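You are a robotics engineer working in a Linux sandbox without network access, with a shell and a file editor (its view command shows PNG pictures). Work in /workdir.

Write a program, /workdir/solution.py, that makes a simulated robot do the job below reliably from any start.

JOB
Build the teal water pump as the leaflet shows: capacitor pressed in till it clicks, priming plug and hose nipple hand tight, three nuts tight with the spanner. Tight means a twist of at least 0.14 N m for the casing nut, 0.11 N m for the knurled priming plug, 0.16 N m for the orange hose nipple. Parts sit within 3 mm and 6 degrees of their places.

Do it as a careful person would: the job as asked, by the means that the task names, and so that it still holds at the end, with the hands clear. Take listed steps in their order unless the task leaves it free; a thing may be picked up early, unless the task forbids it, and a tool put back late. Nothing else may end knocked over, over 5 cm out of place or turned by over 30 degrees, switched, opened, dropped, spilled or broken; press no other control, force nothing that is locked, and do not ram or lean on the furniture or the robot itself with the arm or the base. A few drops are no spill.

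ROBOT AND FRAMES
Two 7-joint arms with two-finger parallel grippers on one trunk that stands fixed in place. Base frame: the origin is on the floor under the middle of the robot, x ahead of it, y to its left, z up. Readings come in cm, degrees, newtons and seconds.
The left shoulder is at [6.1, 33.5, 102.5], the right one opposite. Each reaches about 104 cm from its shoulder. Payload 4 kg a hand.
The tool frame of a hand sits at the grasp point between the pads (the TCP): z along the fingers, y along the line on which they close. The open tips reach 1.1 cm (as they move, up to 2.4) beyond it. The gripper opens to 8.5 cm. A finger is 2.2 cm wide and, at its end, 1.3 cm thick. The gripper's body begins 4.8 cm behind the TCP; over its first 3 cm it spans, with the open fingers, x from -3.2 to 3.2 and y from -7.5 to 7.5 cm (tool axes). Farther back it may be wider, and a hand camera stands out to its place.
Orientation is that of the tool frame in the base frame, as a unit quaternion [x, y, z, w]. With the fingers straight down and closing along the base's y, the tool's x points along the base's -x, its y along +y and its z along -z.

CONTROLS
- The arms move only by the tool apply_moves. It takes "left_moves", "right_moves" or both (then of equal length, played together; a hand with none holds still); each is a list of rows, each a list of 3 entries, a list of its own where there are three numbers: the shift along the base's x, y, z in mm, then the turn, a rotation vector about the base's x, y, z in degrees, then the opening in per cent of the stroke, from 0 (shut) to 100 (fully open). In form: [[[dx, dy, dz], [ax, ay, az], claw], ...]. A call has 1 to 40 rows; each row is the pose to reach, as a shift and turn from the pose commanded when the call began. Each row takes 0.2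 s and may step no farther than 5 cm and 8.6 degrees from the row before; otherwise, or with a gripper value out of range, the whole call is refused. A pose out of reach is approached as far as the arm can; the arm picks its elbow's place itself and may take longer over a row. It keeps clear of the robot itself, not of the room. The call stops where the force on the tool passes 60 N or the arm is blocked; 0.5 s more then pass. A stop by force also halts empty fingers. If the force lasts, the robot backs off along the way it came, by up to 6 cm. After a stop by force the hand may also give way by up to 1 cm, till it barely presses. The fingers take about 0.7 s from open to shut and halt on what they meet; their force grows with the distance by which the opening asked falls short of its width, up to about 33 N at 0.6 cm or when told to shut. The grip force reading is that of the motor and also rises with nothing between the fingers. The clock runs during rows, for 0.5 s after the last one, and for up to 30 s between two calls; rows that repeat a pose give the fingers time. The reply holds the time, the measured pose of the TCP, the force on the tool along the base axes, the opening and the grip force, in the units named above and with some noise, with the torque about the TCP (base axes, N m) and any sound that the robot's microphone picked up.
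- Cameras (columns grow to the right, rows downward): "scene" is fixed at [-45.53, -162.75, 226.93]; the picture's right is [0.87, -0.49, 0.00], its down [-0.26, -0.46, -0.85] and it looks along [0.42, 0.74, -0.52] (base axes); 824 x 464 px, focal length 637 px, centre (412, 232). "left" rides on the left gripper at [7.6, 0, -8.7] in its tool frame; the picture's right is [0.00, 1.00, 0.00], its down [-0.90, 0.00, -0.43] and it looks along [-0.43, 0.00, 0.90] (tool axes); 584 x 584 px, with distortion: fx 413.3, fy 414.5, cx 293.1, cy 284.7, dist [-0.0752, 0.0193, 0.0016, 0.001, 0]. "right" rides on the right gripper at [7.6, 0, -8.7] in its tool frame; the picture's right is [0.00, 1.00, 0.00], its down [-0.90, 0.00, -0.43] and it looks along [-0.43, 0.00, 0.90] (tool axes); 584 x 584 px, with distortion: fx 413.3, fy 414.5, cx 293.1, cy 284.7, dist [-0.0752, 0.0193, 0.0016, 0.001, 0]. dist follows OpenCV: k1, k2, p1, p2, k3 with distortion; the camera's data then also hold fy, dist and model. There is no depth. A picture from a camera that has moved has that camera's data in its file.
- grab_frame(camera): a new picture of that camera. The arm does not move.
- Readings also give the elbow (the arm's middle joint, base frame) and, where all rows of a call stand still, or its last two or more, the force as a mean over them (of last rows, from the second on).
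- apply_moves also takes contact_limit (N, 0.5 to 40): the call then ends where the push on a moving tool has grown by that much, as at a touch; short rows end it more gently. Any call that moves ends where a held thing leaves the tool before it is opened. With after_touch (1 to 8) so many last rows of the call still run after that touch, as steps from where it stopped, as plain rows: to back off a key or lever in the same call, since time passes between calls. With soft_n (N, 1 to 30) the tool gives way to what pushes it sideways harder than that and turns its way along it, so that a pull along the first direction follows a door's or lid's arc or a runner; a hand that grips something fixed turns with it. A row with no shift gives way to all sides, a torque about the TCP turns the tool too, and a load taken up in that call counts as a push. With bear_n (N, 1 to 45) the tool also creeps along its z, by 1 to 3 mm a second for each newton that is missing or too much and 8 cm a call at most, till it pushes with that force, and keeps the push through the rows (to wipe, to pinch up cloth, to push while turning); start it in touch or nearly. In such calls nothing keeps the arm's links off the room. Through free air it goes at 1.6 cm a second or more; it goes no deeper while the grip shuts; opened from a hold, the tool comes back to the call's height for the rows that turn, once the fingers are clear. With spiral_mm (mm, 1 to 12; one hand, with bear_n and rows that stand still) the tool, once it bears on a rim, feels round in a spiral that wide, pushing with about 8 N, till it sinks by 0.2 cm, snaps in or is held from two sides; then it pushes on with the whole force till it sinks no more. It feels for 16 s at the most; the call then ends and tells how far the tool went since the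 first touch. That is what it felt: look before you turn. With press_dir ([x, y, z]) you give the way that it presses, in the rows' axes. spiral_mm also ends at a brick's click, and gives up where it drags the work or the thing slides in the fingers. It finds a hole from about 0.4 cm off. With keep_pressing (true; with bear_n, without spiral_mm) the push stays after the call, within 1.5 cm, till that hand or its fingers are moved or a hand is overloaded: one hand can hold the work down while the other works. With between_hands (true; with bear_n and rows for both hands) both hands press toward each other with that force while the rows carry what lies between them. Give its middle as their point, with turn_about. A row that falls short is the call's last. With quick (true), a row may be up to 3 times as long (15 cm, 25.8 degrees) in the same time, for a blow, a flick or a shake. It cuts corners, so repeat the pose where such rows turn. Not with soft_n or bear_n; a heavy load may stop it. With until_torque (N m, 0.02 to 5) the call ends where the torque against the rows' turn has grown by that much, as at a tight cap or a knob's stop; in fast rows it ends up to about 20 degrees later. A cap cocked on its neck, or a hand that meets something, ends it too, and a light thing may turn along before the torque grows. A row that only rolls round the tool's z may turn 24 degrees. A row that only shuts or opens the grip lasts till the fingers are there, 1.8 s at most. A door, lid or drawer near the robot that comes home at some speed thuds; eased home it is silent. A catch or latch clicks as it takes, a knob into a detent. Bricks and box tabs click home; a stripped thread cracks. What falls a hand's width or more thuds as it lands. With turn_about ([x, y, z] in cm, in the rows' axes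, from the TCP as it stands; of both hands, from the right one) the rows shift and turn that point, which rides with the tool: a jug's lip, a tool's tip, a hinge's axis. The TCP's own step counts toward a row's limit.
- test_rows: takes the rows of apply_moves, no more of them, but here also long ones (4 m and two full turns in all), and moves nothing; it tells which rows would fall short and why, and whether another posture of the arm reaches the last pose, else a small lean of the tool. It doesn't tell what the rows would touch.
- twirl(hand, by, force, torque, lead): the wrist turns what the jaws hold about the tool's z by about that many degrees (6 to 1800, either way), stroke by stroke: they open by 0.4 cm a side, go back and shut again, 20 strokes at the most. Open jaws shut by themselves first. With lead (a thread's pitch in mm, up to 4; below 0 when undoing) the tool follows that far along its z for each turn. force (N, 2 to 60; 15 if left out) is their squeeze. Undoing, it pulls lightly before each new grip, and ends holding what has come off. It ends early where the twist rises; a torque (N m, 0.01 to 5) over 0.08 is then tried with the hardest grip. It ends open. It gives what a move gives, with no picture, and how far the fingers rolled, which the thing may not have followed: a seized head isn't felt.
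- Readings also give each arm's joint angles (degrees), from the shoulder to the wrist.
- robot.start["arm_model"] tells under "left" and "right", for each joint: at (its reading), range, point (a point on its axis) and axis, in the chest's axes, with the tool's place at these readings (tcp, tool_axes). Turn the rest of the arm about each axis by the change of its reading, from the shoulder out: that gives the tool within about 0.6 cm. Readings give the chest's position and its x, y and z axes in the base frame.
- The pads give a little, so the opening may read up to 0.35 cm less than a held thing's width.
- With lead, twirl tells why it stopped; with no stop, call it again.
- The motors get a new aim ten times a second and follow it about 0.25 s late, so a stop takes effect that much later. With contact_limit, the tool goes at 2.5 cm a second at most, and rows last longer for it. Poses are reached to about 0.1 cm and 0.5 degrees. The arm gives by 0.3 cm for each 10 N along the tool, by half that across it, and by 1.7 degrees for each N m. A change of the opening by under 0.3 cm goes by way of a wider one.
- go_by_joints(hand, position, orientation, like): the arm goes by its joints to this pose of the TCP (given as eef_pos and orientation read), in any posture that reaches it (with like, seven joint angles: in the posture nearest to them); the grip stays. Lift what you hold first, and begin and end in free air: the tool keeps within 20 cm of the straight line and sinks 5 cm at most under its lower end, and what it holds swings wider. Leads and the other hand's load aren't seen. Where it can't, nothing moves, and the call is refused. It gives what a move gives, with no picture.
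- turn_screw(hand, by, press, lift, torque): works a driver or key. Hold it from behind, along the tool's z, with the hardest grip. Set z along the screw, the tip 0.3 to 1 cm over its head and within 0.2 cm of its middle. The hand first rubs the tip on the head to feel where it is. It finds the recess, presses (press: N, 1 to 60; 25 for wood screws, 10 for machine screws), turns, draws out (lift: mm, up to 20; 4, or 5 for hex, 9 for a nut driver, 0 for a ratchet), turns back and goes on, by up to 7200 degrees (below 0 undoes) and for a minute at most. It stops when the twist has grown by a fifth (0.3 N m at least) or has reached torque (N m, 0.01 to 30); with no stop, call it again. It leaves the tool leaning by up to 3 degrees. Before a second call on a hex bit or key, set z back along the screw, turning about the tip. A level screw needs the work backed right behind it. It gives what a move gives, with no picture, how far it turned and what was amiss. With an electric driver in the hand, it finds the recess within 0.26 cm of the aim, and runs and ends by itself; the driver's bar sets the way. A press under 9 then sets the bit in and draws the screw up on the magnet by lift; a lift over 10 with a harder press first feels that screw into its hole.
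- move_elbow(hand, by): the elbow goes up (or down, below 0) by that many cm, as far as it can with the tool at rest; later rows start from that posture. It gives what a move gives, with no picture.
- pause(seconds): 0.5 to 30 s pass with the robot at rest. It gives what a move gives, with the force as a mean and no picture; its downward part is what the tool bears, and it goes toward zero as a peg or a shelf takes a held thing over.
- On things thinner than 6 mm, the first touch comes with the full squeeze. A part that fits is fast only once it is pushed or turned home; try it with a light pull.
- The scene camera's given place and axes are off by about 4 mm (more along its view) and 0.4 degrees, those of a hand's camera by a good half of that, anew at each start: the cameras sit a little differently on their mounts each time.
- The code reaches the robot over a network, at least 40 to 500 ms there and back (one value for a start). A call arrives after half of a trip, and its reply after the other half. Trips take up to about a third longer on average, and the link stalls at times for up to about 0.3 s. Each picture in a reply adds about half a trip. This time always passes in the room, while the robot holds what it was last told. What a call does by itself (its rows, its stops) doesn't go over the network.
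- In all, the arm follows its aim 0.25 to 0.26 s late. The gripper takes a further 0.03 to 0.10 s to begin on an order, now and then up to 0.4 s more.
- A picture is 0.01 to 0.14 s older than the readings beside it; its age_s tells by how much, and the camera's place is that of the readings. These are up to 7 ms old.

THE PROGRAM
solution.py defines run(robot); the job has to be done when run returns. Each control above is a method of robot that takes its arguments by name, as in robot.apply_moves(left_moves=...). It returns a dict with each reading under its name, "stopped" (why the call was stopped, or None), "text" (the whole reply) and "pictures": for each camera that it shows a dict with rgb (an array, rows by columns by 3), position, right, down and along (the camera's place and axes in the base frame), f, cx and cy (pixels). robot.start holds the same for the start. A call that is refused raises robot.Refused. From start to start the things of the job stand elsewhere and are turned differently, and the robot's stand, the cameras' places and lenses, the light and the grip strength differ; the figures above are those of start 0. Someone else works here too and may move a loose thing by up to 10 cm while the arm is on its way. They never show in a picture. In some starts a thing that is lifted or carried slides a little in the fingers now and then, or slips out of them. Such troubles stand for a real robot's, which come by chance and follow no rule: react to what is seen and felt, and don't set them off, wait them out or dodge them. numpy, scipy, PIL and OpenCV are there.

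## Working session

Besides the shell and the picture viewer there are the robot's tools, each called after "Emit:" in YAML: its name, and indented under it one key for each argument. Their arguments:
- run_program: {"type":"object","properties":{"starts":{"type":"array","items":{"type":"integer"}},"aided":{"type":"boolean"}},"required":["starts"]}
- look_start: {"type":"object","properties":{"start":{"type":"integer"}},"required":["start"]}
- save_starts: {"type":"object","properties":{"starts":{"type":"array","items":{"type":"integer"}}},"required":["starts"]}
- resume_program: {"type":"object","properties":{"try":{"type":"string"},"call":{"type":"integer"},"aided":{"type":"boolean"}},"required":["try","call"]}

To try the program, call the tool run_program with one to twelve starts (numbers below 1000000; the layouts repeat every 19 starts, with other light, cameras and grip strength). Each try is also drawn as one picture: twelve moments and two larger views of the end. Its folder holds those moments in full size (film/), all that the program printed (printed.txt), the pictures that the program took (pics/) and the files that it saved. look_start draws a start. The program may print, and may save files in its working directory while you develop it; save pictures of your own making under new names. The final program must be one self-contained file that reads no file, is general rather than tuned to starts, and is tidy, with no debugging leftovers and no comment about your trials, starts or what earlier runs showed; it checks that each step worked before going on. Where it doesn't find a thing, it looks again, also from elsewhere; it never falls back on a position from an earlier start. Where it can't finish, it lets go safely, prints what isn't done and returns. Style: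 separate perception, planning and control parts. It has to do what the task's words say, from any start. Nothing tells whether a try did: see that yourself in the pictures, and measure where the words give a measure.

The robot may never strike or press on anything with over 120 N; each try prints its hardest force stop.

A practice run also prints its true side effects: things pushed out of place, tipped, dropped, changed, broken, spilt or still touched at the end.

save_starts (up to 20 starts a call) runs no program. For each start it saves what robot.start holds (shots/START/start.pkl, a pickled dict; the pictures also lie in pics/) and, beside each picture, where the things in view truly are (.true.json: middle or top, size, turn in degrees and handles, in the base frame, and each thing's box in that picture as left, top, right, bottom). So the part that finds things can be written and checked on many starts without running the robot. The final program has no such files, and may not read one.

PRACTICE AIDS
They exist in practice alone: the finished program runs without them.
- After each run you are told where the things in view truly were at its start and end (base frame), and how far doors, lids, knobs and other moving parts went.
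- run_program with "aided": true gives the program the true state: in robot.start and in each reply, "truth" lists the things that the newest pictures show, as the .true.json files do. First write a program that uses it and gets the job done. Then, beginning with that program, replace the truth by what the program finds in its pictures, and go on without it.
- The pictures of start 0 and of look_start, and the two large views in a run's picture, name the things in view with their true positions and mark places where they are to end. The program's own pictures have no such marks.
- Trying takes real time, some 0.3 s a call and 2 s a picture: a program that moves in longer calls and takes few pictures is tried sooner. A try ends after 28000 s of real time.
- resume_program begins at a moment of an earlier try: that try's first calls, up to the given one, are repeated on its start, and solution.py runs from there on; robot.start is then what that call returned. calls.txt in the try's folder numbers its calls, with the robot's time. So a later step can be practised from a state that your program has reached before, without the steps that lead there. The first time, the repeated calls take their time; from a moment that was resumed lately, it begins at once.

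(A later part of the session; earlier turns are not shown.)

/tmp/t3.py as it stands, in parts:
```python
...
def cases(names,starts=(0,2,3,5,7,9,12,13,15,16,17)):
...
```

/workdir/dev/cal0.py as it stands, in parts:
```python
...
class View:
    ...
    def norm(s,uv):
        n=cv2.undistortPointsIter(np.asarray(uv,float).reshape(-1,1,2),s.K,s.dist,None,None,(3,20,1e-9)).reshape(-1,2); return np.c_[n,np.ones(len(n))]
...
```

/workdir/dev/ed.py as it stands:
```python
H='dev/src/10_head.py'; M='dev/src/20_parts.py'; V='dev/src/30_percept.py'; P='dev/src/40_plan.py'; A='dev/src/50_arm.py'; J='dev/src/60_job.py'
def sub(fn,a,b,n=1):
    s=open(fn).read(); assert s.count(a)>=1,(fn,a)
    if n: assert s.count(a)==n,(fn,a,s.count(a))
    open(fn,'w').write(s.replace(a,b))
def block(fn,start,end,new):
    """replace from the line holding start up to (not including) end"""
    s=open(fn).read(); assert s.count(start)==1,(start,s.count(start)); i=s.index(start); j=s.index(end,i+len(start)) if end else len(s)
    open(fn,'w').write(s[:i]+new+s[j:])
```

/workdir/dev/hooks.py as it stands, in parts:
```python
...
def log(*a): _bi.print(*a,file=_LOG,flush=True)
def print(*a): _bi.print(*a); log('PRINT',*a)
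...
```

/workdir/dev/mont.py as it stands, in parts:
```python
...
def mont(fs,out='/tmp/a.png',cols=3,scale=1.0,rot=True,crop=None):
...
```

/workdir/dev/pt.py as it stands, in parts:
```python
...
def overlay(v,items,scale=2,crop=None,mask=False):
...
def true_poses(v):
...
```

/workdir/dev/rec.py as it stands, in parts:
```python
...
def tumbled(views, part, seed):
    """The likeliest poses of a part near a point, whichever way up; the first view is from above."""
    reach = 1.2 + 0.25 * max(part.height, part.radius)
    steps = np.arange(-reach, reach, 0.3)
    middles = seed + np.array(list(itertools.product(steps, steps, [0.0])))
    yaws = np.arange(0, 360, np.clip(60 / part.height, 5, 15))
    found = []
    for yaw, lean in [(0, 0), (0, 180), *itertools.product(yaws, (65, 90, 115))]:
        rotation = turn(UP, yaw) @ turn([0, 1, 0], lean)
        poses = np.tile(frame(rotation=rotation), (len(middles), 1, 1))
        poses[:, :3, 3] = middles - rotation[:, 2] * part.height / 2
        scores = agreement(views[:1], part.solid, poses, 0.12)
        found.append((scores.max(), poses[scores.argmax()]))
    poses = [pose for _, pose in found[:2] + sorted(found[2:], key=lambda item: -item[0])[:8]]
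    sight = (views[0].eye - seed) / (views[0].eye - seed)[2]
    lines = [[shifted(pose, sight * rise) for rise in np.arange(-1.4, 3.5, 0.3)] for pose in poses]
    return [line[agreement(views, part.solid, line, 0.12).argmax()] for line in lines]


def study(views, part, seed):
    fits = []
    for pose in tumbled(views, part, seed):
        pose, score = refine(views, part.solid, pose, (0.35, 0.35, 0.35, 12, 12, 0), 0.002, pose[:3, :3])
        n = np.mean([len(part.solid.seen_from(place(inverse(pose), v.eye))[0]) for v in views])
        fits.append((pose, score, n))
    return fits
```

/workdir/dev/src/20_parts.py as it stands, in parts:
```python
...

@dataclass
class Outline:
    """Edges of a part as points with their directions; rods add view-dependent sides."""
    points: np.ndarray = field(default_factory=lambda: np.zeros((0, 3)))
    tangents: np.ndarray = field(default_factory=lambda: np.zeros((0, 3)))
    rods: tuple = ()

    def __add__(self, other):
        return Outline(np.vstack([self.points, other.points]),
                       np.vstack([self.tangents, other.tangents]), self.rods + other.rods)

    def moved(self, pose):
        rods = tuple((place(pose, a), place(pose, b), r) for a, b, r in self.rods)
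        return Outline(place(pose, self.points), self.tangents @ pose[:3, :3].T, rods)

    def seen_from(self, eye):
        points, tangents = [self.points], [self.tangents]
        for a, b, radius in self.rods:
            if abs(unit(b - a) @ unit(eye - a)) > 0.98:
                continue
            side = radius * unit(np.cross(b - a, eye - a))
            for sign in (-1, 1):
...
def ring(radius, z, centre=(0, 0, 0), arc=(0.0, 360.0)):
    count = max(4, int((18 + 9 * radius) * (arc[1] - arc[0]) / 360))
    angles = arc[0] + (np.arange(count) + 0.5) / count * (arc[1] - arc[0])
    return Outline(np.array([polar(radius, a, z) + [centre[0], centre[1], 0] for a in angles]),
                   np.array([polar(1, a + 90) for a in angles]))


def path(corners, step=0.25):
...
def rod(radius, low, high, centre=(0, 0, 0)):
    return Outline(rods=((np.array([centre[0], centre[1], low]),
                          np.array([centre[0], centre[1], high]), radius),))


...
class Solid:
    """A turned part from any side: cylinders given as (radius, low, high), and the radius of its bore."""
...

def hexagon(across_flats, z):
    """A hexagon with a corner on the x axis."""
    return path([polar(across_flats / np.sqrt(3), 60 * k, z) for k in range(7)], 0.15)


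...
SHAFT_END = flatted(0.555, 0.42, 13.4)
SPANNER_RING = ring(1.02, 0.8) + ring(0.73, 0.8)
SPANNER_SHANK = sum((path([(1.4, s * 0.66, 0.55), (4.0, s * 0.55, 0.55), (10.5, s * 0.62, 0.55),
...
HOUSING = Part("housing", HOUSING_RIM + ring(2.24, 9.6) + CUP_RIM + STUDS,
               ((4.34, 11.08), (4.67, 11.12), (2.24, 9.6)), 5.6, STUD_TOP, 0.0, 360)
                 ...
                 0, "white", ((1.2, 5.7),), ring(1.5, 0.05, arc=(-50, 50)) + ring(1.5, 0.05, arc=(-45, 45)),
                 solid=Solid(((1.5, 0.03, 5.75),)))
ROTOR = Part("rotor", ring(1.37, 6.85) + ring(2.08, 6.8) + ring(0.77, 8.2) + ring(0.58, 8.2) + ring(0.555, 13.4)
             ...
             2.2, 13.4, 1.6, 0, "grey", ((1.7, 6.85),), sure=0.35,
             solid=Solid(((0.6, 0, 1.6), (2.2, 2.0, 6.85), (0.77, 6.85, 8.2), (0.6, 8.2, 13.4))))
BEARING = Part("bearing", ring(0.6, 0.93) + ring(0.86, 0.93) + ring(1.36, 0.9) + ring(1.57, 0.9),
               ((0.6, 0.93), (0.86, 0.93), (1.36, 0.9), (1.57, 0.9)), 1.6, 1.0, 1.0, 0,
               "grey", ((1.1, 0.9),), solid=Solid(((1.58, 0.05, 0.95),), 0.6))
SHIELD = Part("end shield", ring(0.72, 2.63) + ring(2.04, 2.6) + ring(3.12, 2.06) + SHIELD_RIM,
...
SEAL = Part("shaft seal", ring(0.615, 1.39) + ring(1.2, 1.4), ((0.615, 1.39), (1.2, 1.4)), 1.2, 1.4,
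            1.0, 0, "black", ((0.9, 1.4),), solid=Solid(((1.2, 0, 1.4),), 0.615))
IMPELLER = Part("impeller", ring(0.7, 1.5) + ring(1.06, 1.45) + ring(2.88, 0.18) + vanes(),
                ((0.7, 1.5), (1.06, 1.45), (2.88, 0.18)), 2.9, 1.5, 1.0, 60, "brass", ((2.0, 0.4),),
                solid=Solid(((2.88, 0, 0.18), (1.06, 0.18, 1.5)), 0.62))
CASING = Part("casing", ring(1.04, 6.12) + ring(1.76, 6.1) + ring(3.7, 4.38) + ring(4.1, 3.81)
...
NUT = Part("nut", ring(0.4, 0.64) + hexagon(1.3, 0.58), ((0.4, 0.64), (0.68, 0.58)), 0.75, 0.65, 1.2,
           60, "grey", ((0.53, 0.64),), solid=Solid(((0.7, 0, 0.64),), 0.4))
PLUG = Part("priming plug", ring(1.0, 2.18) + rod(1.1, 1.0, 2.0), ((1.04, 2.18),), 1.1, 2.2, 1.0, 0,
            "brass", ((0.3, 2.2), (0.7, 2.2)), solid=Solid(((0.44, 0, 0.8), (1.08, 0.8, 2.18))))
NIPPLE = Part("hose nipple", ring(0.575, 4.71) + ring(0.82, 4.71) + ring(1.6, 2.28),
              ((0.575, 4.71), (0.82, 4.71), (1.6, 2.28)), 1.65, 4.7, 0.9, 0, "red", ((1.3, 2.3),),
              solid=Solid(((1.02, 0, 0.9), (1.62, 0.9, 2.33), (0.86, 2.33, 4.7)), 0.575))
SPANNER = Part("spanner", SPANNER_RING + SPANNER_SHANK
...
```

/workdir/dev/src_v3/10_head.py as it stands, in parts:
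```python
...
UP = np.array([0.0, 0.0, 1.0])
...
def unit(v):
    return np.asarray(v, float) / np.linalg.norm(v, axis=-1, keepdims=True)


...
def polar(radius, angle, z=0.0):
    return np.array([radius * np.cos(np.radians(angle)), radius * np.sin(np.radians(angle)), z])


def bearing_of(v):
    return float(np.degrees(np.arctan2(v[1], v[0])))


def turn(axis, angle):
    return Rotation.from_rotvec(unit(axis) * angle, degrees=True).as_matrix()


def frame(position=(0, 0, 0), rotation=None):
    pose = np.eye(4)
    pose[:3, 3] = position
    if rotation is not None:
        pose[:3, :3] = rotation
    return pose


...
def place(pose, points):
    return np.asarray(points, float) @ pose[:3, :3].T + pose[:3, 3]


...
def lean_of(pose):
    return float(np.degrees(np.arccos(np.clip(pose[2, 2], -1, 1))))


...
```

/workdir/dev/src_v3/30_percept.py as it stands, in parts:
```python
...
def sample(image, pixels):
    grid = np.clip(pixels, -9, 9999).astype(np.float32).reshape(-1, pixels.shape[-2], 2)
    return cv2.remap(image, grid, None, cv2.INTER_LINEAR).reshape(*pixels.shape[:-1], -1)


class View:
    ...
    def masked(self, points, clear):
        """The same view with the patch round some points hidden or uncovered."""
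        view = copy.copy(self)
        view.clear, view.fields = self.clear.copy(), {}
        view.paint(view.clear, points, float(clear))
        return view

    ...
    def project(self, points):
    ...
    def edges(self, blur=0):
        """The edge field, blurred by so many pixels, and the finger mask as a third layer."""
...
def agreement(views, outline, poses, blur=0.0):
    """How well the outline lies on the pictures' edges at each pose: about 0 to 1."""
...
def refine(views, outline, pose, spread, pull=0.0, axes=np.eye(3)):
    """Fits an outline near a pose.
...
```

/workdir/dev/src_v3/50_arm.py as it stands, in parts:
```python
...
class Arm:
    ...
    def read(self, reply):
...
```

```bash
cd /workdir && python3 /tmp/t3.py nut > /tmp/o2 2>&1; sleep 100; tail -n +12 /tmp/o1 | sort -k3,3 -s; cat /tmp/o2
```

```text
7 11 capac 3 t 113 | l66 b119 e0.1 s0.73 n92 | l114 b-61 e0.1 s0.73 n91 | l175 b-98 e4.2 s0.11 n74 5s
9 11 capac 3 t 113 | l67 b87 e0.1 s0.71 n92 | l113 b-93 e0.1 s0.71 n91 | l104 b89 e1.8 s0.26 n87 4s
12 11 capac 3 t 90 | l89 b102 e0.1 s0.65 n87 | l91 b-78 e0.0 s0.65 n87 | l12 b-19 e2.4 s0.21 n76 4s
13 11 capac 3 t 0 | l109 b90 e4.0 s0.24 n87 | l70 b-90 e4.0 s0.24 n87 | l5 b122 e4.7 s0.25 n60 5s
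15 11 capac 3 t 0 | l0 b64 e0.1 s0.75 n71 | l180 b46 e0.1 s0.74 n71 | l92 b-92 e4.1 s0.24 n87 4s
16 11 capac 3 t 90 | l91 b-129 e0.1 s0.66 n82 | l89 b51 e0.1 s0.66 n82 | l11 b178 e2.4 s0.22 n62 5s
17 11 capac 3 t 0 | l11 b110 e5.1 s0.25 n50 | l170 b-73 e4.9 s0.25 n49 | l86 b-82 e3.2 s0.20 n87 5s
7 35 impel 3 t 0 | l1 b101 e0.2 s0.60 n137 | l179 b7 e1.1 s0.57 n100 | l141 b-144 e0.6 s0.22 n102 4s
9 35 impel 3 t 0 | l1 b123 e0.1 s0.59 n137 | l179 b104 e1.1 s0.58 n96 | l150 b-70 e0.6 s0.26 n95 4s
12 39 impel 3 t 180 | l179 b27 e0.0 s0.69 n96 | l1 b-179 e1.4 s0.42 n138 | l127 b-28 e0.6 s0.36 n101 4s
13 39 impel 3 t 0 | l2 b92 e0.2 s0.56 n139 | l178 b96 e1.0 s0.55 n97 | l46 b54 e0.6 s0.27 n146 4s
15 31 impel 2 t 14 | l14 b4 e0.1 s0.63 n146 | l166 b177 e1.2 s0.55 n101 | l139 b-166 e1.0 s0.31 n98 3s
16 31 impel 3 t 180 | l180 b133 e0.1 s0.64 n96 | l0 b62 e1.4 s0.40 n137 | l143 b161 e1.2 s0.24 n107 6s
7 82 rotor 3 t 90 | l90 b-106 e0.1 s0.40 n199 | l85 b68 e2.9 s0.14 n222 | l61 b-106 e1.4 s0.14 n224 27s
9 82 rotor 3 t 90 | l90 b149 e0.1 s0.35 n223 | l119 b151 e2.2 s0.16 n207 | l87 b-23 e2.7 s0.13 n220 25s
12 86 rotor 3 t 100 | l99 b-174 e0.1 s0.40 n209 | l55 b-166 e1.8 s0.18 n213 | l177 b21 e2.5 s0.12 n120 27s
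13 81 rotor 3 t 90 | l91 b-151 e0.4 s0.26 n206 | l179 b179 e5.0 s0.19 n137 | l122 b15 e2.2 s0.17 n195 23s
15 73 rotor 1 t 90 | l89 b138 e0.5 s0.35 n199 | l93 b-49 e2.7 s0.24 n231 | l115 b114 e1.2 s0.22 n196 20s
16 78 rotor 3 t 90 | l89 b-162 e0.6 s0.23 n219 | l117 b-159 e1.1 s0.17 n196 | l55 b21 e2.2 s0.16 n217 25s
0 37 nut 3 t 0 | l179 b82 e0.1 s0.62 n65 | l1 b-112 e0.1 s0.62 n64 | l87 b21 e0.8 s0.22 n65 5s
0 43 nut 3 t 0 | l2 b-111 e0.0 s0.43 n63 | l178 b82 e0.1 s0.43 n63 | l88 b102 e5.1 s0.26 n64 3s
0 49 nut 3 t 90 | l87 b37 e2.3 s0.18 n54 | l93 b-143 e2.3 s0.18 n54 | l73 b-82 e1.5 s0.14 n54 3s
2 41 nut 3 t 0 | l2 b-99 e0.1 s0.36 n63 | l178 b46 e0.1 s0.36 n63 | l92 b-92 e4.9 s0.24 n64 5s
2 47 nut 3 t 16 | l161 b-133 e0.1 s0.54 n62 | l20 b43 e0.1 s0.54 n63 | l76 b179 e1.2 s0.27 n55 4s
2 53 nut 3 t 0 | l179 b141 e0.1 s0.61 n63 | l1 b-42 e0.1 s0.60 n63 | l93 b-1 e2.2 s0.35 n65 4s
3 37 nut 3 t 16 | l15 b-95 e0.0 s0.64 n64 | l165 b86 e0.0 s0.63 n64 | l92 b-0 e1.9 s0.35 n65 4s
3 43 nut 3 t 0 | l178 b-176 e0.0 s0.64 n63 | l3 b8 e0.1 s0.64 n62 | l92 b130 e0.8 s0.25 n64 3s
3 49 nut 3 t 0 | l1 b-36 e0.1 s0.62 n63 | l179 b-174 e0.1 s0.62 n63 | l89 b179 e1.9 s0.25 n65 5s
5 43 nut 3 t 16 | l166 b-166 e0.1 s0.54 n64 | l14 b14 e0.1 s0.54 n64 | l78 b-83 e1.7 s0.39 n55 3s
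5 49 nut 3 t 0 | l2 b-110 e0.1 s0.58 n63 | l179 b64 e0.1 s0.58 n64 | l88 b-175 e1.9 s0.33 n65 3s
5 55 nut 3 t 0 | l2 b-129 e0.1 s0.63 n63 | l179 b44 e0.1 s0.63 n63 | l72 b-80 e2.2 s0.39 n65 3s
7 41 nut 3 t 0 | l2 b-46 e0.0 s0.67 n63 | l179 b144 e0.0 s0.67 n63 | l104 b5 e1.4 s0.39 n65 3s
7 47 nut 3 t 16 | l14 b35 e0.1 s0.64 n64 | l167 b-149 e0.1 s0.64 n64 | l92 b-176 e1.8 s0.30 n65 3s
7 53 nut 3 t 0 | l180 b106 e0.1 s0.69 n65 | l0 b3 e0.1 s0.69 n63 | l88 b-176 e2.3 s0.34 n65 3s
9 41 nut 3 t 0 | l178 b-167 e0.0 s0.64 n63 | l2 b14 e0.0 s0.64 n63 | l87 b-177 e2.1 s0.32 n65 3s
9 47 nut 3 t 0 | l0 b169 e0.0 s0.64 n66 | l180 b77 e0.0 s0.64 n65 | l75 b-177 e1.3 s0.36 n65 3s
9 53 nut 3 t 0 | l179 b-167 e0.1 s0.66 n66 | l1 b8 e0.1 s0.66 n66 | l89 b-173 e2.2 s0.34 n65 3s
12 45 nut 3 t 0 | l1 b-45 e0.0 s0.65 n64 | l180 b145 e0.0 s0.65 n64 | l83 b161 e1.1 s0.24 n54 3s
12 51 nut 3 t 0 | l1 b-101 e0.0 s0.63 n62 | l179 b95 e0.0 s0.63 n63 | l103 b-1 e1.3 s0.37 n65 3s
12 57 nut 3 t 180 | l2 b165 e0.0 s0.62 n64 | l178 b24 e0.0 s0.62 n63 | l105 b1 e2.8 s0.23 n65 3s
13 45 nut 3 t 0 | l0 b32 e0.0 s0.67 n64 | l179 b-102 e0.0 s0.67 n64 | l103 b93 e1.8 s0.34 n65 3s
13 51 nut 3 t 16 | l166 b141 e0.1 s0.61 n65 | l14 b-41 e0.1 s0.60 n65 | l87 b-180 e1.8 s0.32 n55 3s
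13 57 nut 3 t 0 | l179 b74 e0.1 s0.69 n63 | l2 b-113 e0.1 s0.68 n62 | l76 b-178 e2.9 s0.28 n64 3s
15 36 nut 3 t 0 | l1 b-68 e0.1 s0.62 n63 | l179 b108 e0.1 s0.61 n63 | l106 b6 e1.3 s0.38 n65 3s
15 42 nut 3 t 17 | l21 b51 e0.1 s0.54 n62 | l160 b-129 e0.1 s0.54 n62 | l107 b5 e2.2 s0.26 n64 3s
15 48 nut 3 t 90 | l19 b-11 e0.4 s0.29 n64 | l72 b-175 e2.1 s0.29 n65 | l158 b153 e0.4 s0.29 n65 3s
16 37 nut 3 t 16 | l14 b-84 e0.1 s0.58 n64 | l168 b84 e0.2 s0.56 n65 | l92 b0 e2.1 s0.34 n65 4s
16 43 nut 3 t 0 | l179 b41 e0.1 s0.58 n66 | l0 b-74 e0.1 s0.58 n63 | l76 b-92 e1.7 s0.31 n65 3s
16 49 nut 3 t 0 | l0 b10 e0.1 s0.62 n64 | l180 b-116 e0.1 s0.62 n64 | l90 b61 e0.8 s0.21 n65 3s
17 41 nut 3 t 0 | l2 b-89 e0.1 s0.69 n63 | l179 b140 e0.1 s0.68 n63 | l94 b-175 e2.3 s0.32 n65 3s
17 47 nut 3 t 0 | l2 b10 e0.1 s0.68 n63 | l178 b-155 e0.1 s0.68 n62 | l93 b-180 e1.9 s0.36 n65 3s
17 53 nut 3 t 0 | l179 b59 e0.1 s0.68 n66 | l1 b-136 e0.1 s0.68 n66 | l103 b-2 e1.9 s0.31 n54 3s
```

```bash
cd /workdir && cat > /tmp/t4.py <<'E'
import sys; src=open('/tmp/t3.py').read().split("if __name__")[0]; exec(src)
ims=[]
for names,ks,ii in ((['plug'],(13,),63),(['nut'],(0,),49),(['nut'],(15,),48)):
    for k,i,P,c,tilt,V in cases(names,ks):
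        if i!=ii: continue
        for v in V:
            u=v.project(c[None])[0]; im=cv2.getRectSubPix(cv2.cvtColor(v.rgb,cv2.COLOR_RGB2BGR),(64,64),(float(u[0]),float(u[1])))
            ims.append(cv2.resize(im,None,fx=4,fy=4,interpolation=cv2.INTER_CUBIC))
for k in (13,16,7):
    for k,i,P,c,tilt,V in cases(['rotor'],(k,)):
        v=V[0]; u=v.project(c[None])[0]; im=cv2.getRectSubPix(cv2.cvtColor(v.rgb,cv2.COLOR_RGB2BGR),(256,256),(float(u[0]),float(u[1]))); ims.append(im)
mont(ims,cols=6,rot=False)
E
python3 /tmp/t4.py
```

```text
(no output)
```

View /tmp/a.png

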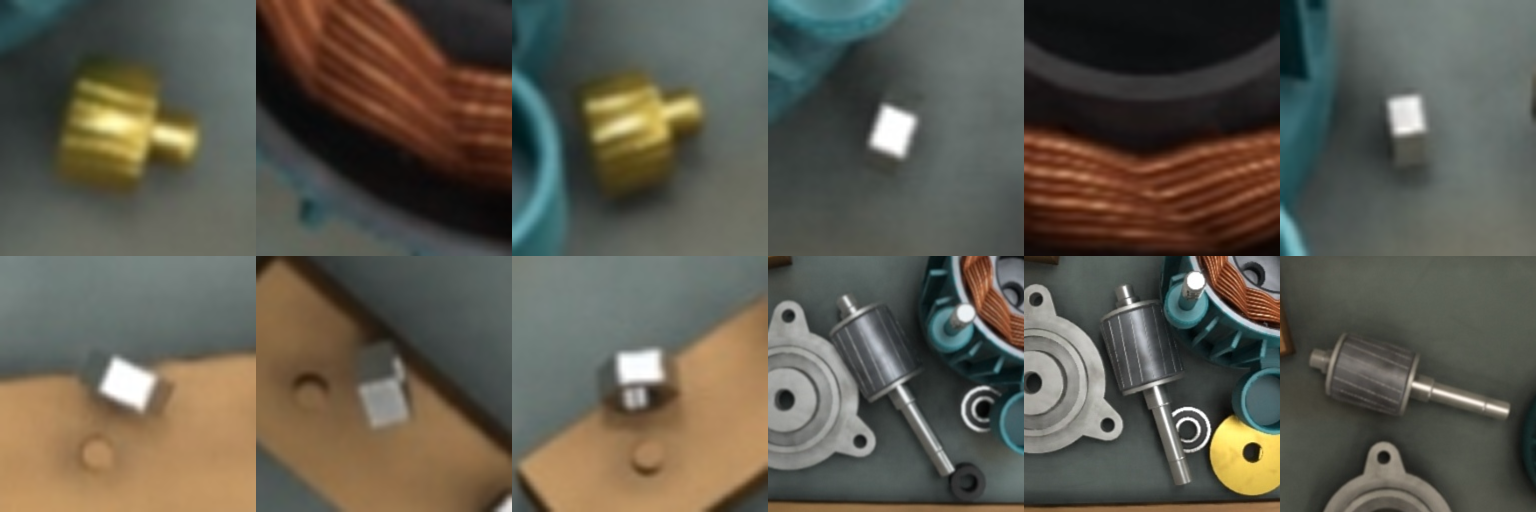

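```bash
cd /workdir && cat > /tmp/t5.py <<'E'
import sys; src=open('/tmp/t3.py').read().split("if __name__")[0]; exec(src)
def unhidden(V,c):
    out=[]
    for v in V:
        h=[p for q,p in true_poses(v) if q is HOUSING]
        if h:
            pts=np.vstack([ring(5.9,z).points for z in (0,11)]); w=v.masked(place(h[0],pts),False)
            if sample(w.clear,w.project(c[None]))[0,0]<.5: continue
        out.append(v)
    return out
def tune(name,ks,make,x,bear,want=None):
    data=[]
    for k,i,P,c,tilt,V in cases([name],ks):
        V=unhidden(V,c); R=turn(UP,bear[k])@turn([0,1,0],tilt); pose=frame(c-R[:,2]*P.height/2,R)
        data.append([V,pose,c,P])
    x=np.array(x,float)
    for it in range(2):
        so=make(x)
        for d in data:
            d[1],s=refine(d[0],so,d[1],(0.15,0.15,0.15 if it==0 else 0.03,3,3,0),0.01,d[1][:3,:3])
            e=d[1][:3,:3].T@(place(d[1],UP*d[3].height/2)-d[2]); d[1]=d[1]@frame(-UP*e[2]); print(len(d[0]),round(s,2),np.round(e,2),end='; ')
        f=lambda x:np.mean([agreement(d[0],make(x),d[1],0.02)[0] for d in data])
        for j in range(len(x)):
            ds=np.arange(-0.4,0.41,0.04) if it==0 else np.arange(-0.1,0.11,0.025)
            sc=[f(x+np.eye(len(x))[j]*dd) for dd in ds]; x[j]+=ds[int(np.argmax(sc))]
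        print('\n',name,np.round(x,2),round(max(sc),3),flush=True)
if sys.argv[1]=='r':
    tune('rotor',(2,7,9,12,13,16),lambda x:Solid(((x[0],x[7],x[1]),(x[2],x[1],x[3]),(x[4],x[3],x[5]),(x[2],x[5],x[6]),(x[0],x[6],x[8]))),[0.6,1.3,0.77,1.9,2.2,6.85,8.2,0,13.4],{2:-151,7:-106,9:149,12:-174,13:-151,16:-162})
else:
    tune('nipple',(0,2,12),lambda x:Solid(((x[0],x[5],x[1]),(x[2],x[1],x[3]),(x[4],x[3],x[6])),0.575),[1.02,0.9,1.62,2.33,0.86,0,4.7],{0:94,2:-21,12:-166})
    tune('plug',(13,),lambda x:Solid(((x[0],x[3],x[1]),(x[2],x[1],x[4]))),[0.44,0.8,1.08,0,2.18],{13:80})
E
(python3 /tmp/t5.py r > /tmp/o1 2>&1 &) ; python3 /tmp/t5.py n; sleep 30; cat /tmp/o1
```

```text
3 0.48 [-0.07 -0.03 -0.  ]; 3 0.49 [ 0.03 -0.04 -0.  ]; 3 0.46 [-0.04 -0.02 -0.03]; 
 nipple [0.98 0.9  1.62 2.29 0.9  0.04 4.7 ] 0.494
3 0.5 [-0.08 -0.03 -0.01]; 3 0.49 [ 0.03 -0.04 -0.01]; 3 0.5 [-0.07 -0.02 -0.01]; 
 nipple [0.98 0.9  1.64 2.29 0.87 0.04 4.7 ] 0.494
2 0.23 [ 0.02 -0.   -0.07]; 
 plug [ 0.08  0.72  1.04 -0.08  2.1 ] 0.312
2 0.3 [-0.07 -0.03 -0.  ]; 
 plug [ 0.    0.69  0.99 -0.08  2.08] 0.336
<string>:31: RuntimeWarning: invalid value encountered in divide
3 0.32 [0.1  0.03 0.07]; 3 0.34 [ 0.06 -0.    0.12]; 3 0.31 [0.02 0.03 0.04]; 3 0.35 [-0.01  0.01 -0.05]; 3 0.28 [0.06 0.   0.07]; 3 0.28 [0.05 0.09 0.06]; Traceback (most recent call last):
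  File "/tmp/t5.py", line 28, in <module>
    tune('rotor',(2,7,9,12,13,16),lambda x:Solid(((x[0],x[7],x[1]),(x[2],x[1],x[3]),(x[4],x[3],x[5]),(x[2],x[5],x[6]),(x[0],x[6],x[8]))),[0.6,1.3,0.77,1.9,2.2,6.85,8.2,0,13.4],{2:-151,7:-106,9:149,12:-174,13:-151,16:-162})
    ~~~~^^^^^^^^^^^^^^^^^^^^^^^^^^^^^^^^^^^^^^^^^^^^^^^^^^^^^^^^^^^^^^^^^^^^^^^^^^^^^^^^^^^^^^^^^^^^^^^^^^^^^^^^^^^^^^^^^^^^^^^^^^^^^^^^^^^^^^^^^^^^^^^^^^^^^^^^^^^^^^^^^^^^^^^^^^^^^^^^^^^^^^^^^^^^^^^^^^^^^^^^^^^^^^^^^^^^^^
  File "/tmp/t5.py", line 25, in tune
    sc=[f(x+np.eye(len(x))[j]*dd) for dd in ds]; x[j]+=ds[int(np.argmax(sc))]
        ~^^^^^^^^^^^^^^^^^^^^^^^^
  File "/tmp/t5.py", line 22, in <lambda>
    f=lambda x:np.mean([agreement(d[0],make(x),d[1],0.02)[0] for d in data])
                        ~~~~~~~~~^^^^^^^^^^^^^^^^^^^^^^^^
  File "<string>", line 444, in agreement
  File "<string>", line 197, in seen_from
  File "<string>", line 158, in seen_from
  File "<string>", line 174, in path
ValueError: cannot convert float NaN to integer
```

```bash
cd /workdir && sed -i 's/ds=np.arange(-0.4,0.41,0.04) if it==0/ds=np.arange(-0.36,0.37,0.04) if it==0/' /tmp/t5.py && (python3 /tmp/t5.py r > /tmp/o1 2>&1 &) ; cat > /tmp/t6.py <<'E'
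import sys; exec(open('/tmp/t5.py').read().split("if sys.argv[1]")[0])
ims=[]
for k,i,P,c,tilt,V in cases(['plug'],(13,)):
    V=unhidden(V,c); print(c,[np.round(v.eye,1) for v in V])
    for b in (80,):
        R=turn(UP,b)@turn([0,1,0],90); pose=frame(c-R[:,2]*1.1,R)
        for v in V:
            ims.append(overlay(v,[(P.solid,pose)],6,384)); print(agreement([v],P.solid,pose))
            e=v.edges(); u=v.project(c[None])[0]
            hsv=np.dstack([(np.arctan2(e[...,1],e[...,0])%(2*np.pi))/2/np.pi*179,np.full(e.shape[:2],255),np.clip(np.hypot(e[...,0],e[...,1])*255,0,255)]).astype(np.uint8)
            ims.append(cv2.resize(cv2.getRectSubPix(cv2.cvtColor(hsv,cv2.COLOR_HSV2BGR),(64,64),(float(u[0]),float(u[1]))),None,fx=6,fy=6,interpolation=0))
mont(ims,cols=4,rot=False)
E
python3 /tmp/t6.py; sleep 60; cat /tmp/o1
```

```text
[70.6 26.1 75.1] [array([ 70.4,  26. , 103.1]), array([ 59.4,  32.5, 103.3])]
[0.14444633]
[0.16621174]
3 0.32 [0.1  0.03 0.07]; 3 0.34 [ 0.06 -0.    0.12]; 3 0.31 [0.02 0.03 0.04]; 3 0.35 [-0.01  0.01 -0.05]; 3 0.28 [0.06 0.   0.07]; 3 0.28 [0.05 0.09 0.06]; 
 rotor [ 0.56  1.66  0.81  1.78  2.24  6.61  8.2   0.12 13.4 ] 0.331
3 0.33 [0.05 0.04 0.  ]; 3 0.41 [-0.06 -0.    0.03]; 3 0.38 [-0.06  0.04 -0.02]; 3 0.44 [ 0.04 -0.01 -0.03]; 3 0.31 [ 0.01 -0.01 -0.01]; 3 0.33 [0.05 0.1  0.01]; 
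 rotor [ 0.56  1.73  0.81  1.78  2.24  6.61  8.15  0.12 13.4 ] 0.353
```

View /tmp/a.png

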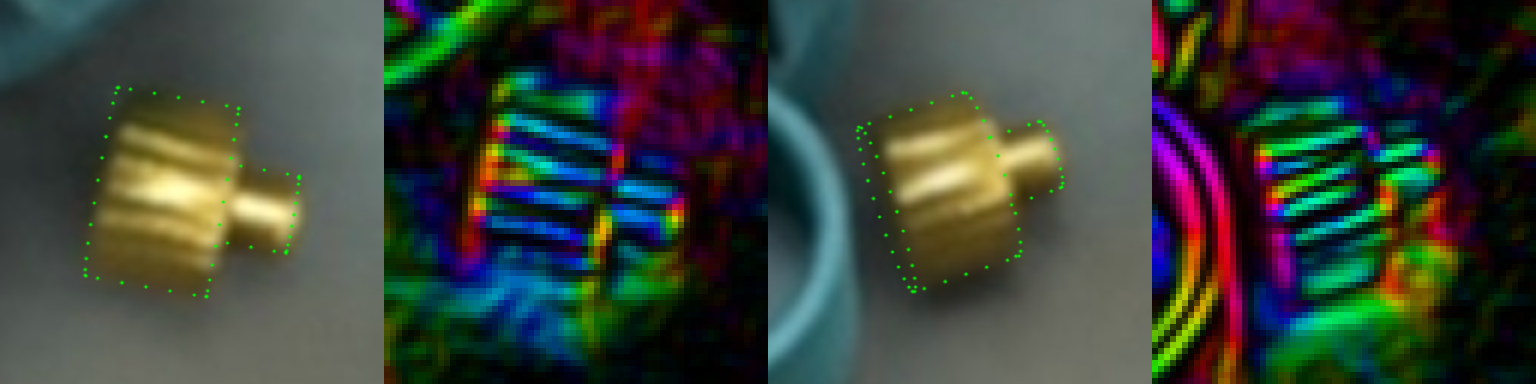

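```bash
cd /workdir && cat > /tmp/e2.py <<'E'
exec(open('dev/ed.py').read())
block(M,'@dataclass\nclass Solid:','def hexagon(','''@dataclass
class Solid:
    """A part from any side: its edges, and the cylinders (radius, low, high) that hide some of them."""
    edges: Outline
    cylinders: tuple

    def seen_from(self, eye):
        points, tangents = self.edges.seen_from(eye)
        probes = points[:, None] + unit(eye - points)[:, None] * np.geomspace(0.1, 9, 24)[:, None]
        radius, z = np.hypot(probes[..., 0], probes[..., 1]), probes[..., 2]
        hidden = np.any([(radius < r - 0.02) & (z > low) & (z < high) for r, low, high in self.cylinders], (0, 2))
        return points[~hidden], tangents[~hidden]


def lathed(*cylinders, bore=0.0):
    edges = [rod(r, low, high) + ring(r, low) + ring(r, high) for r, low, high in cylinders]
    edges += [ring(bore, z) for z in (cylinders[0][1], cylinders[-1][2]) if bore]
    return Solid(sum(edges, Outline()), cylinders)


''')
sub(M,'solid=Solid(((1.5, 0.03, 5.75),)))','solid=lathed((1.5, 0.03, 5.75)))')
sub(M,'solid=Solid(((0.6, 0, 1.6), (2.2, 2.0, 6.85), (0.77, 6.85, 8.2), (0.6, 8.2, 13.4))))','solid=lathed((0.58, 0.1, 1.78), (2.22, 1.78, 6.65), (0.8, 6.65, 8.17), (0.58, 8.17, 13.4)))')
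sub(M,'solid=Solid(((1.58, 0.05, 0.95),), 0.6))','solid=lathed((1.58, 0.05, 0.95), bore=0.6))')
sub(M,'solid=Solid(((1.2, 0, 1.4),), 0.615))','solid=lathed((1.2, 0, 1.4), bore=0.615))')
sub(M,'solid=Solid(((2.88, 0, 0.18), (1.06, 0.18, 1.5)), 0.62))','solid=lathed((2.88, 0, 0.18), (1.06, 0.18, 1.5), bore=0.62))')
sub(M,'solid=Solid(((0.7, 0, 0.64),), 0.4))','solid=Solid(NUT_EDGES, ((0.64, 0.0, 0.64),)))')
sub(M,'solid=Solid(((0.44, 0, 0.8), (1.08, 0.8, 2.18))))','solid=lathed((0.44, 0, 0.8), (1.06, 0.8, 2.16)))')
sub(M,'solid=Solid(((1.02, 0, 0.9), (1.62, 0.9, 2.33), (0.86, 2.33, 4.7)), 0.575))','solid=lathed((0.98, 0.04, 0.9), (1.63, 0.9, 2.3), (0.87, 2.3, 4.7), bore=0.575))')
sub(M,'''SPANNER_RING = ''','''NUT_EDGES = sum((path([polar(0.75, a, 0.05), polar(0.75, a, 0.6)], 0.1) for a in range(0, 360, 60)),
                hexagon(1.3, 0.0) + hexagon(1.3, 0.64) + ring(0.4, 0.0) + ring(0.4, 0.64))
SPANNER_RING = ''')
sub('dev/rec.py','rotation = turn(UP, yaw) @ turn([0, 1, 0], lean)','rotation = turn(UP, yaw) @ turn([1, 0, 0], lean)')
E
python3 /tmp/e2.py; cat > /tmp/t7.py <<'E'
import sys; exec(open('/tmp/t5.py').read().split("def tune")[0])
def tinted(v,lum,chroma):
    w=copy.copy(v); w.fields={}; r,g,b=np.moveaxis(v.rgb+10.0,-1,0)
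    w.rgb=np.dstack([lum*g,chroma*np.log(r/g),chroma*np.log(g/b)]).astype(np.float32); return w
want={('plug',13,63),('plug',0,55),('plug',7,59),('nipple',0,61),('nipple',12,69),('nipple',7,65),('nut',0,49),('nut',15,48),('nut',2,47),('impeller',2,35),('impeller',12,39),('capacitor',12,11)}
rng=np.random.default_rng(0)
for name,k0,i0 in sorted(want)[int(sys.argv[1])::2]:
  for k,i,P,c,tilt,V in cases([name],(k0,)):
    if i!=i0: continue
    V=unhidden(V,c); seed=np.r_[c[:2]+rng.normal(0,0.3,2),75.3]
    for lum,ch in ((1.7,0),(0.3,150),(0.0,150)) if P.colour!='grey' else ((1.7,0),):
        F=study([tinted(v,lum,ch) for v in V] if ch else V,P,seed); F.sort(key=lambda f:-f[1]*f[2]**0.25); out=[]; seen=[]
        for pose,s,n in F:
            if all(pose[:3,2]@q<0.9 for q in seen):
                seen.append(pose[:3,2]); e=place(pose,UP*P.height/2)-c
                out.append(f"l{lean_of(pose):.0f} b{bearing_of(pose[:3,2]):.0f} e{np.linalg.norm(e):.1f} s{s:.2f} n{n:.0f}")
        print(k,i,name,len(V),'t',tilt,(lum,ch),'|',' | '.join(out[:3]),flush=True)
E
(python3 /tmp/t7.py 0 > /tmp/o1 2>&1 &) ; python3 /tmp/t7.py 1; sleep 20; cat /tmp/o1
```

```text
2 35 impeller 3 t 0 (1.7, 0) | l1 b94 e0.1 s0.58 n137 | l178 b113 e1.1 s0.55 n97 | l39 b164 e1.5 s0.26 n146
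2 35 impeller 3 t 0 (0.3, 150) | l4 b118 e0.1 s0.45 n139 | l175 b-133 e1.2 s0.44 n97 | l132 b-26 e0.7 s0.27 n102
2 35 impeller 3 t 0 (0.0, 150) | l5 b115 e0.1 s0.41 n139 | l174 b-93 e0.9 s0.39 n96 | l47 b79 e0.7 s0.21 n146
0 61 nipple 3 t 93 (1.7, 0) | l93 b94 e0.1 s0.49 n141 | l93 b7 e2.3 s0.19 n140 | l76 b-179 e1.1 s0.16 n150
0 61 nipple 3 t 93 (0.3, 150) | l96 b94 e0.1 s0.36 n151 | l10 b92 e1.6 s0.17 n130 | l93 b2 e1.1 s0.16 n140
0 61 nipple 3 t 93 (0.0, 150) | l99 b95 e0.1 s0.34 n152 | l10 b93 e1.6 s0.16 n130 | l87 b-178 e2.7 s0.16 n140
12 69 nipple 3 t 66 (1.7, 0) | l67 b-166 e0.1 s0.49 n137 | l96 b-90 e3.5 s0.19 n151 | l81 b86 e2.6 s0.17 n150
12 69 nipple 3 t 66 (0.3, 150) | l70 b-165 e0.1 s0.39 n130 | l115 b-166 e0.4 s0.18 n148 | l90 b87 e2.6 s0.18 n132
12 69 nipple 3 t 66 (0.0, 150) | l70 b-165 e0.1 s0.38 n130 | l115 b-166 e0.4 s0.18 n148 | l99 b92 e2.5 s0.15 n141
2 47 nut 3 t 16 (1.7, 0) | l175 b175 e0.1 s0.36 n99 | l5 b-5 e0.1 s0.36 n99 | l92 b-179 e1.9 s0.26 n90
0 55 plug 3 t 0 (1.7, 0) | l4 b-64 e0.1 s0.55 n46 | l176 b113 e0.7 s0.30 n84 | l31 b73 e0.6 s0.32 n51
0 55 plug 3 t 0 (0.3, 150) | l1 b-168 e0.2 s0.55 n43 | l43 b70 e0.5 s0.35 n58 | l179 b6 e0.9 s0.32 n81
0 55 plug 3 t 0 (0.0, 150) | l2 b-173 e0.2 s0.55 n45 | l178 b4 e0.9 s0.32 n83 | l41 b57 e0.5 s0.34 n56
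13 63 plug 2 t 90 (1.7, 0) | l91 b163 e0.8 s0.28 n74 | l54 b-19 e0.5 s0.27 n68 | l15 b145 e0.9 s0.29 n46
13 63 plug 2 t 90 (0.3, 150) | l93 b78 e0.1 s0.40 n78 | l7 b172 e0.8 s0.43 n46 | l64 b-178 e0.6 s0.33 n64
13 63 plug 2 t 90 (0.0, 150) | l93 b78 e0.1 s0.40 n78 | l7 b169 e0.7 s0.43 n46 | l64 b-177 e0.6 s0.33 n64
12 11 capacitor 3 t 90 (1.7, 0) | l91 b-78 e0.0 s0.66 n86 | l89 b102 e0.1 s0.65 n87 | l3 b70 e4.1 s0.16 n61
12 11 capacitor 3 t 90 (0.3, 150) | l91 b-79 e0.0 s0.52 n86 | l89 b102 e0.1 s0.51 n87 | l103 b-178 e3.5 s0.27 n87
12 11 capacitor 3 t 90 (0.0, 150) | l78 b2 e3.5 s0.26 n87 | l103 b-178 e3.5 s0.26 n87 | l98 b-85 e1.7 s0.14 n92
12 39 impeller 3 t 180 (1.7, 0) | l179 b17 e0.0 s0.69 n96 | l1 b175 e1.4 s0.43 n142 | l134 b-14 e0.6 s0.33 n99
12 39 impeller 3 t 180 (0.3, 150) | l173 b-24 e0.2 s0.40 n97 | l136 b-5 e0.4 s0.29 n99 | l6 b114 e1.1 s0.26 n139
12 39 impeller 3 t 180 (0.0, 150) | l175 b-58 e0.3 s0.39 n96 | l7 b97 e1.6 s0.25 n140 | l136 b-62 e1.9 s0.25 n100
7 65 nipple 3 t 0 (1.7, 0) | l0 b-69 e0.1 s0.67 n115 | l180 b72 e0.1 s0.39 n118 | l67 b26 e1.8 s0.21 n147
7 65 nipple 3 t 0 (0.3, 150) | l1 b-104 e0.1 s0.49 n115 | l176 b76 e0.6 s0.36 n125 | l70 b22 e1.7 s0.21 n148
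7 65 nipple 3 t 0 (0.0, 150) | l1 b-108 e0.1 s0.46 n116 | l177 b116 e0.6 s0.35 n125 | l70 b22 e1.7 s0.20 n147
0 49 nut 2 t 90 (1.7, 0) | l91 b145 e3.3 s0.27 n89 | l89 b-35 e3.3 s0.27 n89 | l86 b65 e4.2 s0.18 n92
15 48 nut 3 t 90 (1.7, 0) | l88 b155 e1.0 s0.26 n90 | l89 b6 e2.3 s0.25 n90 | l72 b-174 e2.3 s0.22 n90
7 59 plug 3 t 0 (1.7, 0) | l2 b-102 e0.1 s0.68 n45 | l178 b85 e0.8 s0.38 n83 | l41 b7 e1.0 s0.36 n57
7 59 plug 3 t 0 (0.3, 150) | l1 b42 e0.2 s0.64 n44 | l177 b-74 e1.0 s0.38 n84 | l41 b39 e0.6 s0.42 n57
7 59 plug 3 t 0 (0.0, 150) | l3 b106 e0.3 s0.58 n46 | l41 b40 e0.6 s0.41 n57 | l176 b-75 e1.1 s0.35 n84
```

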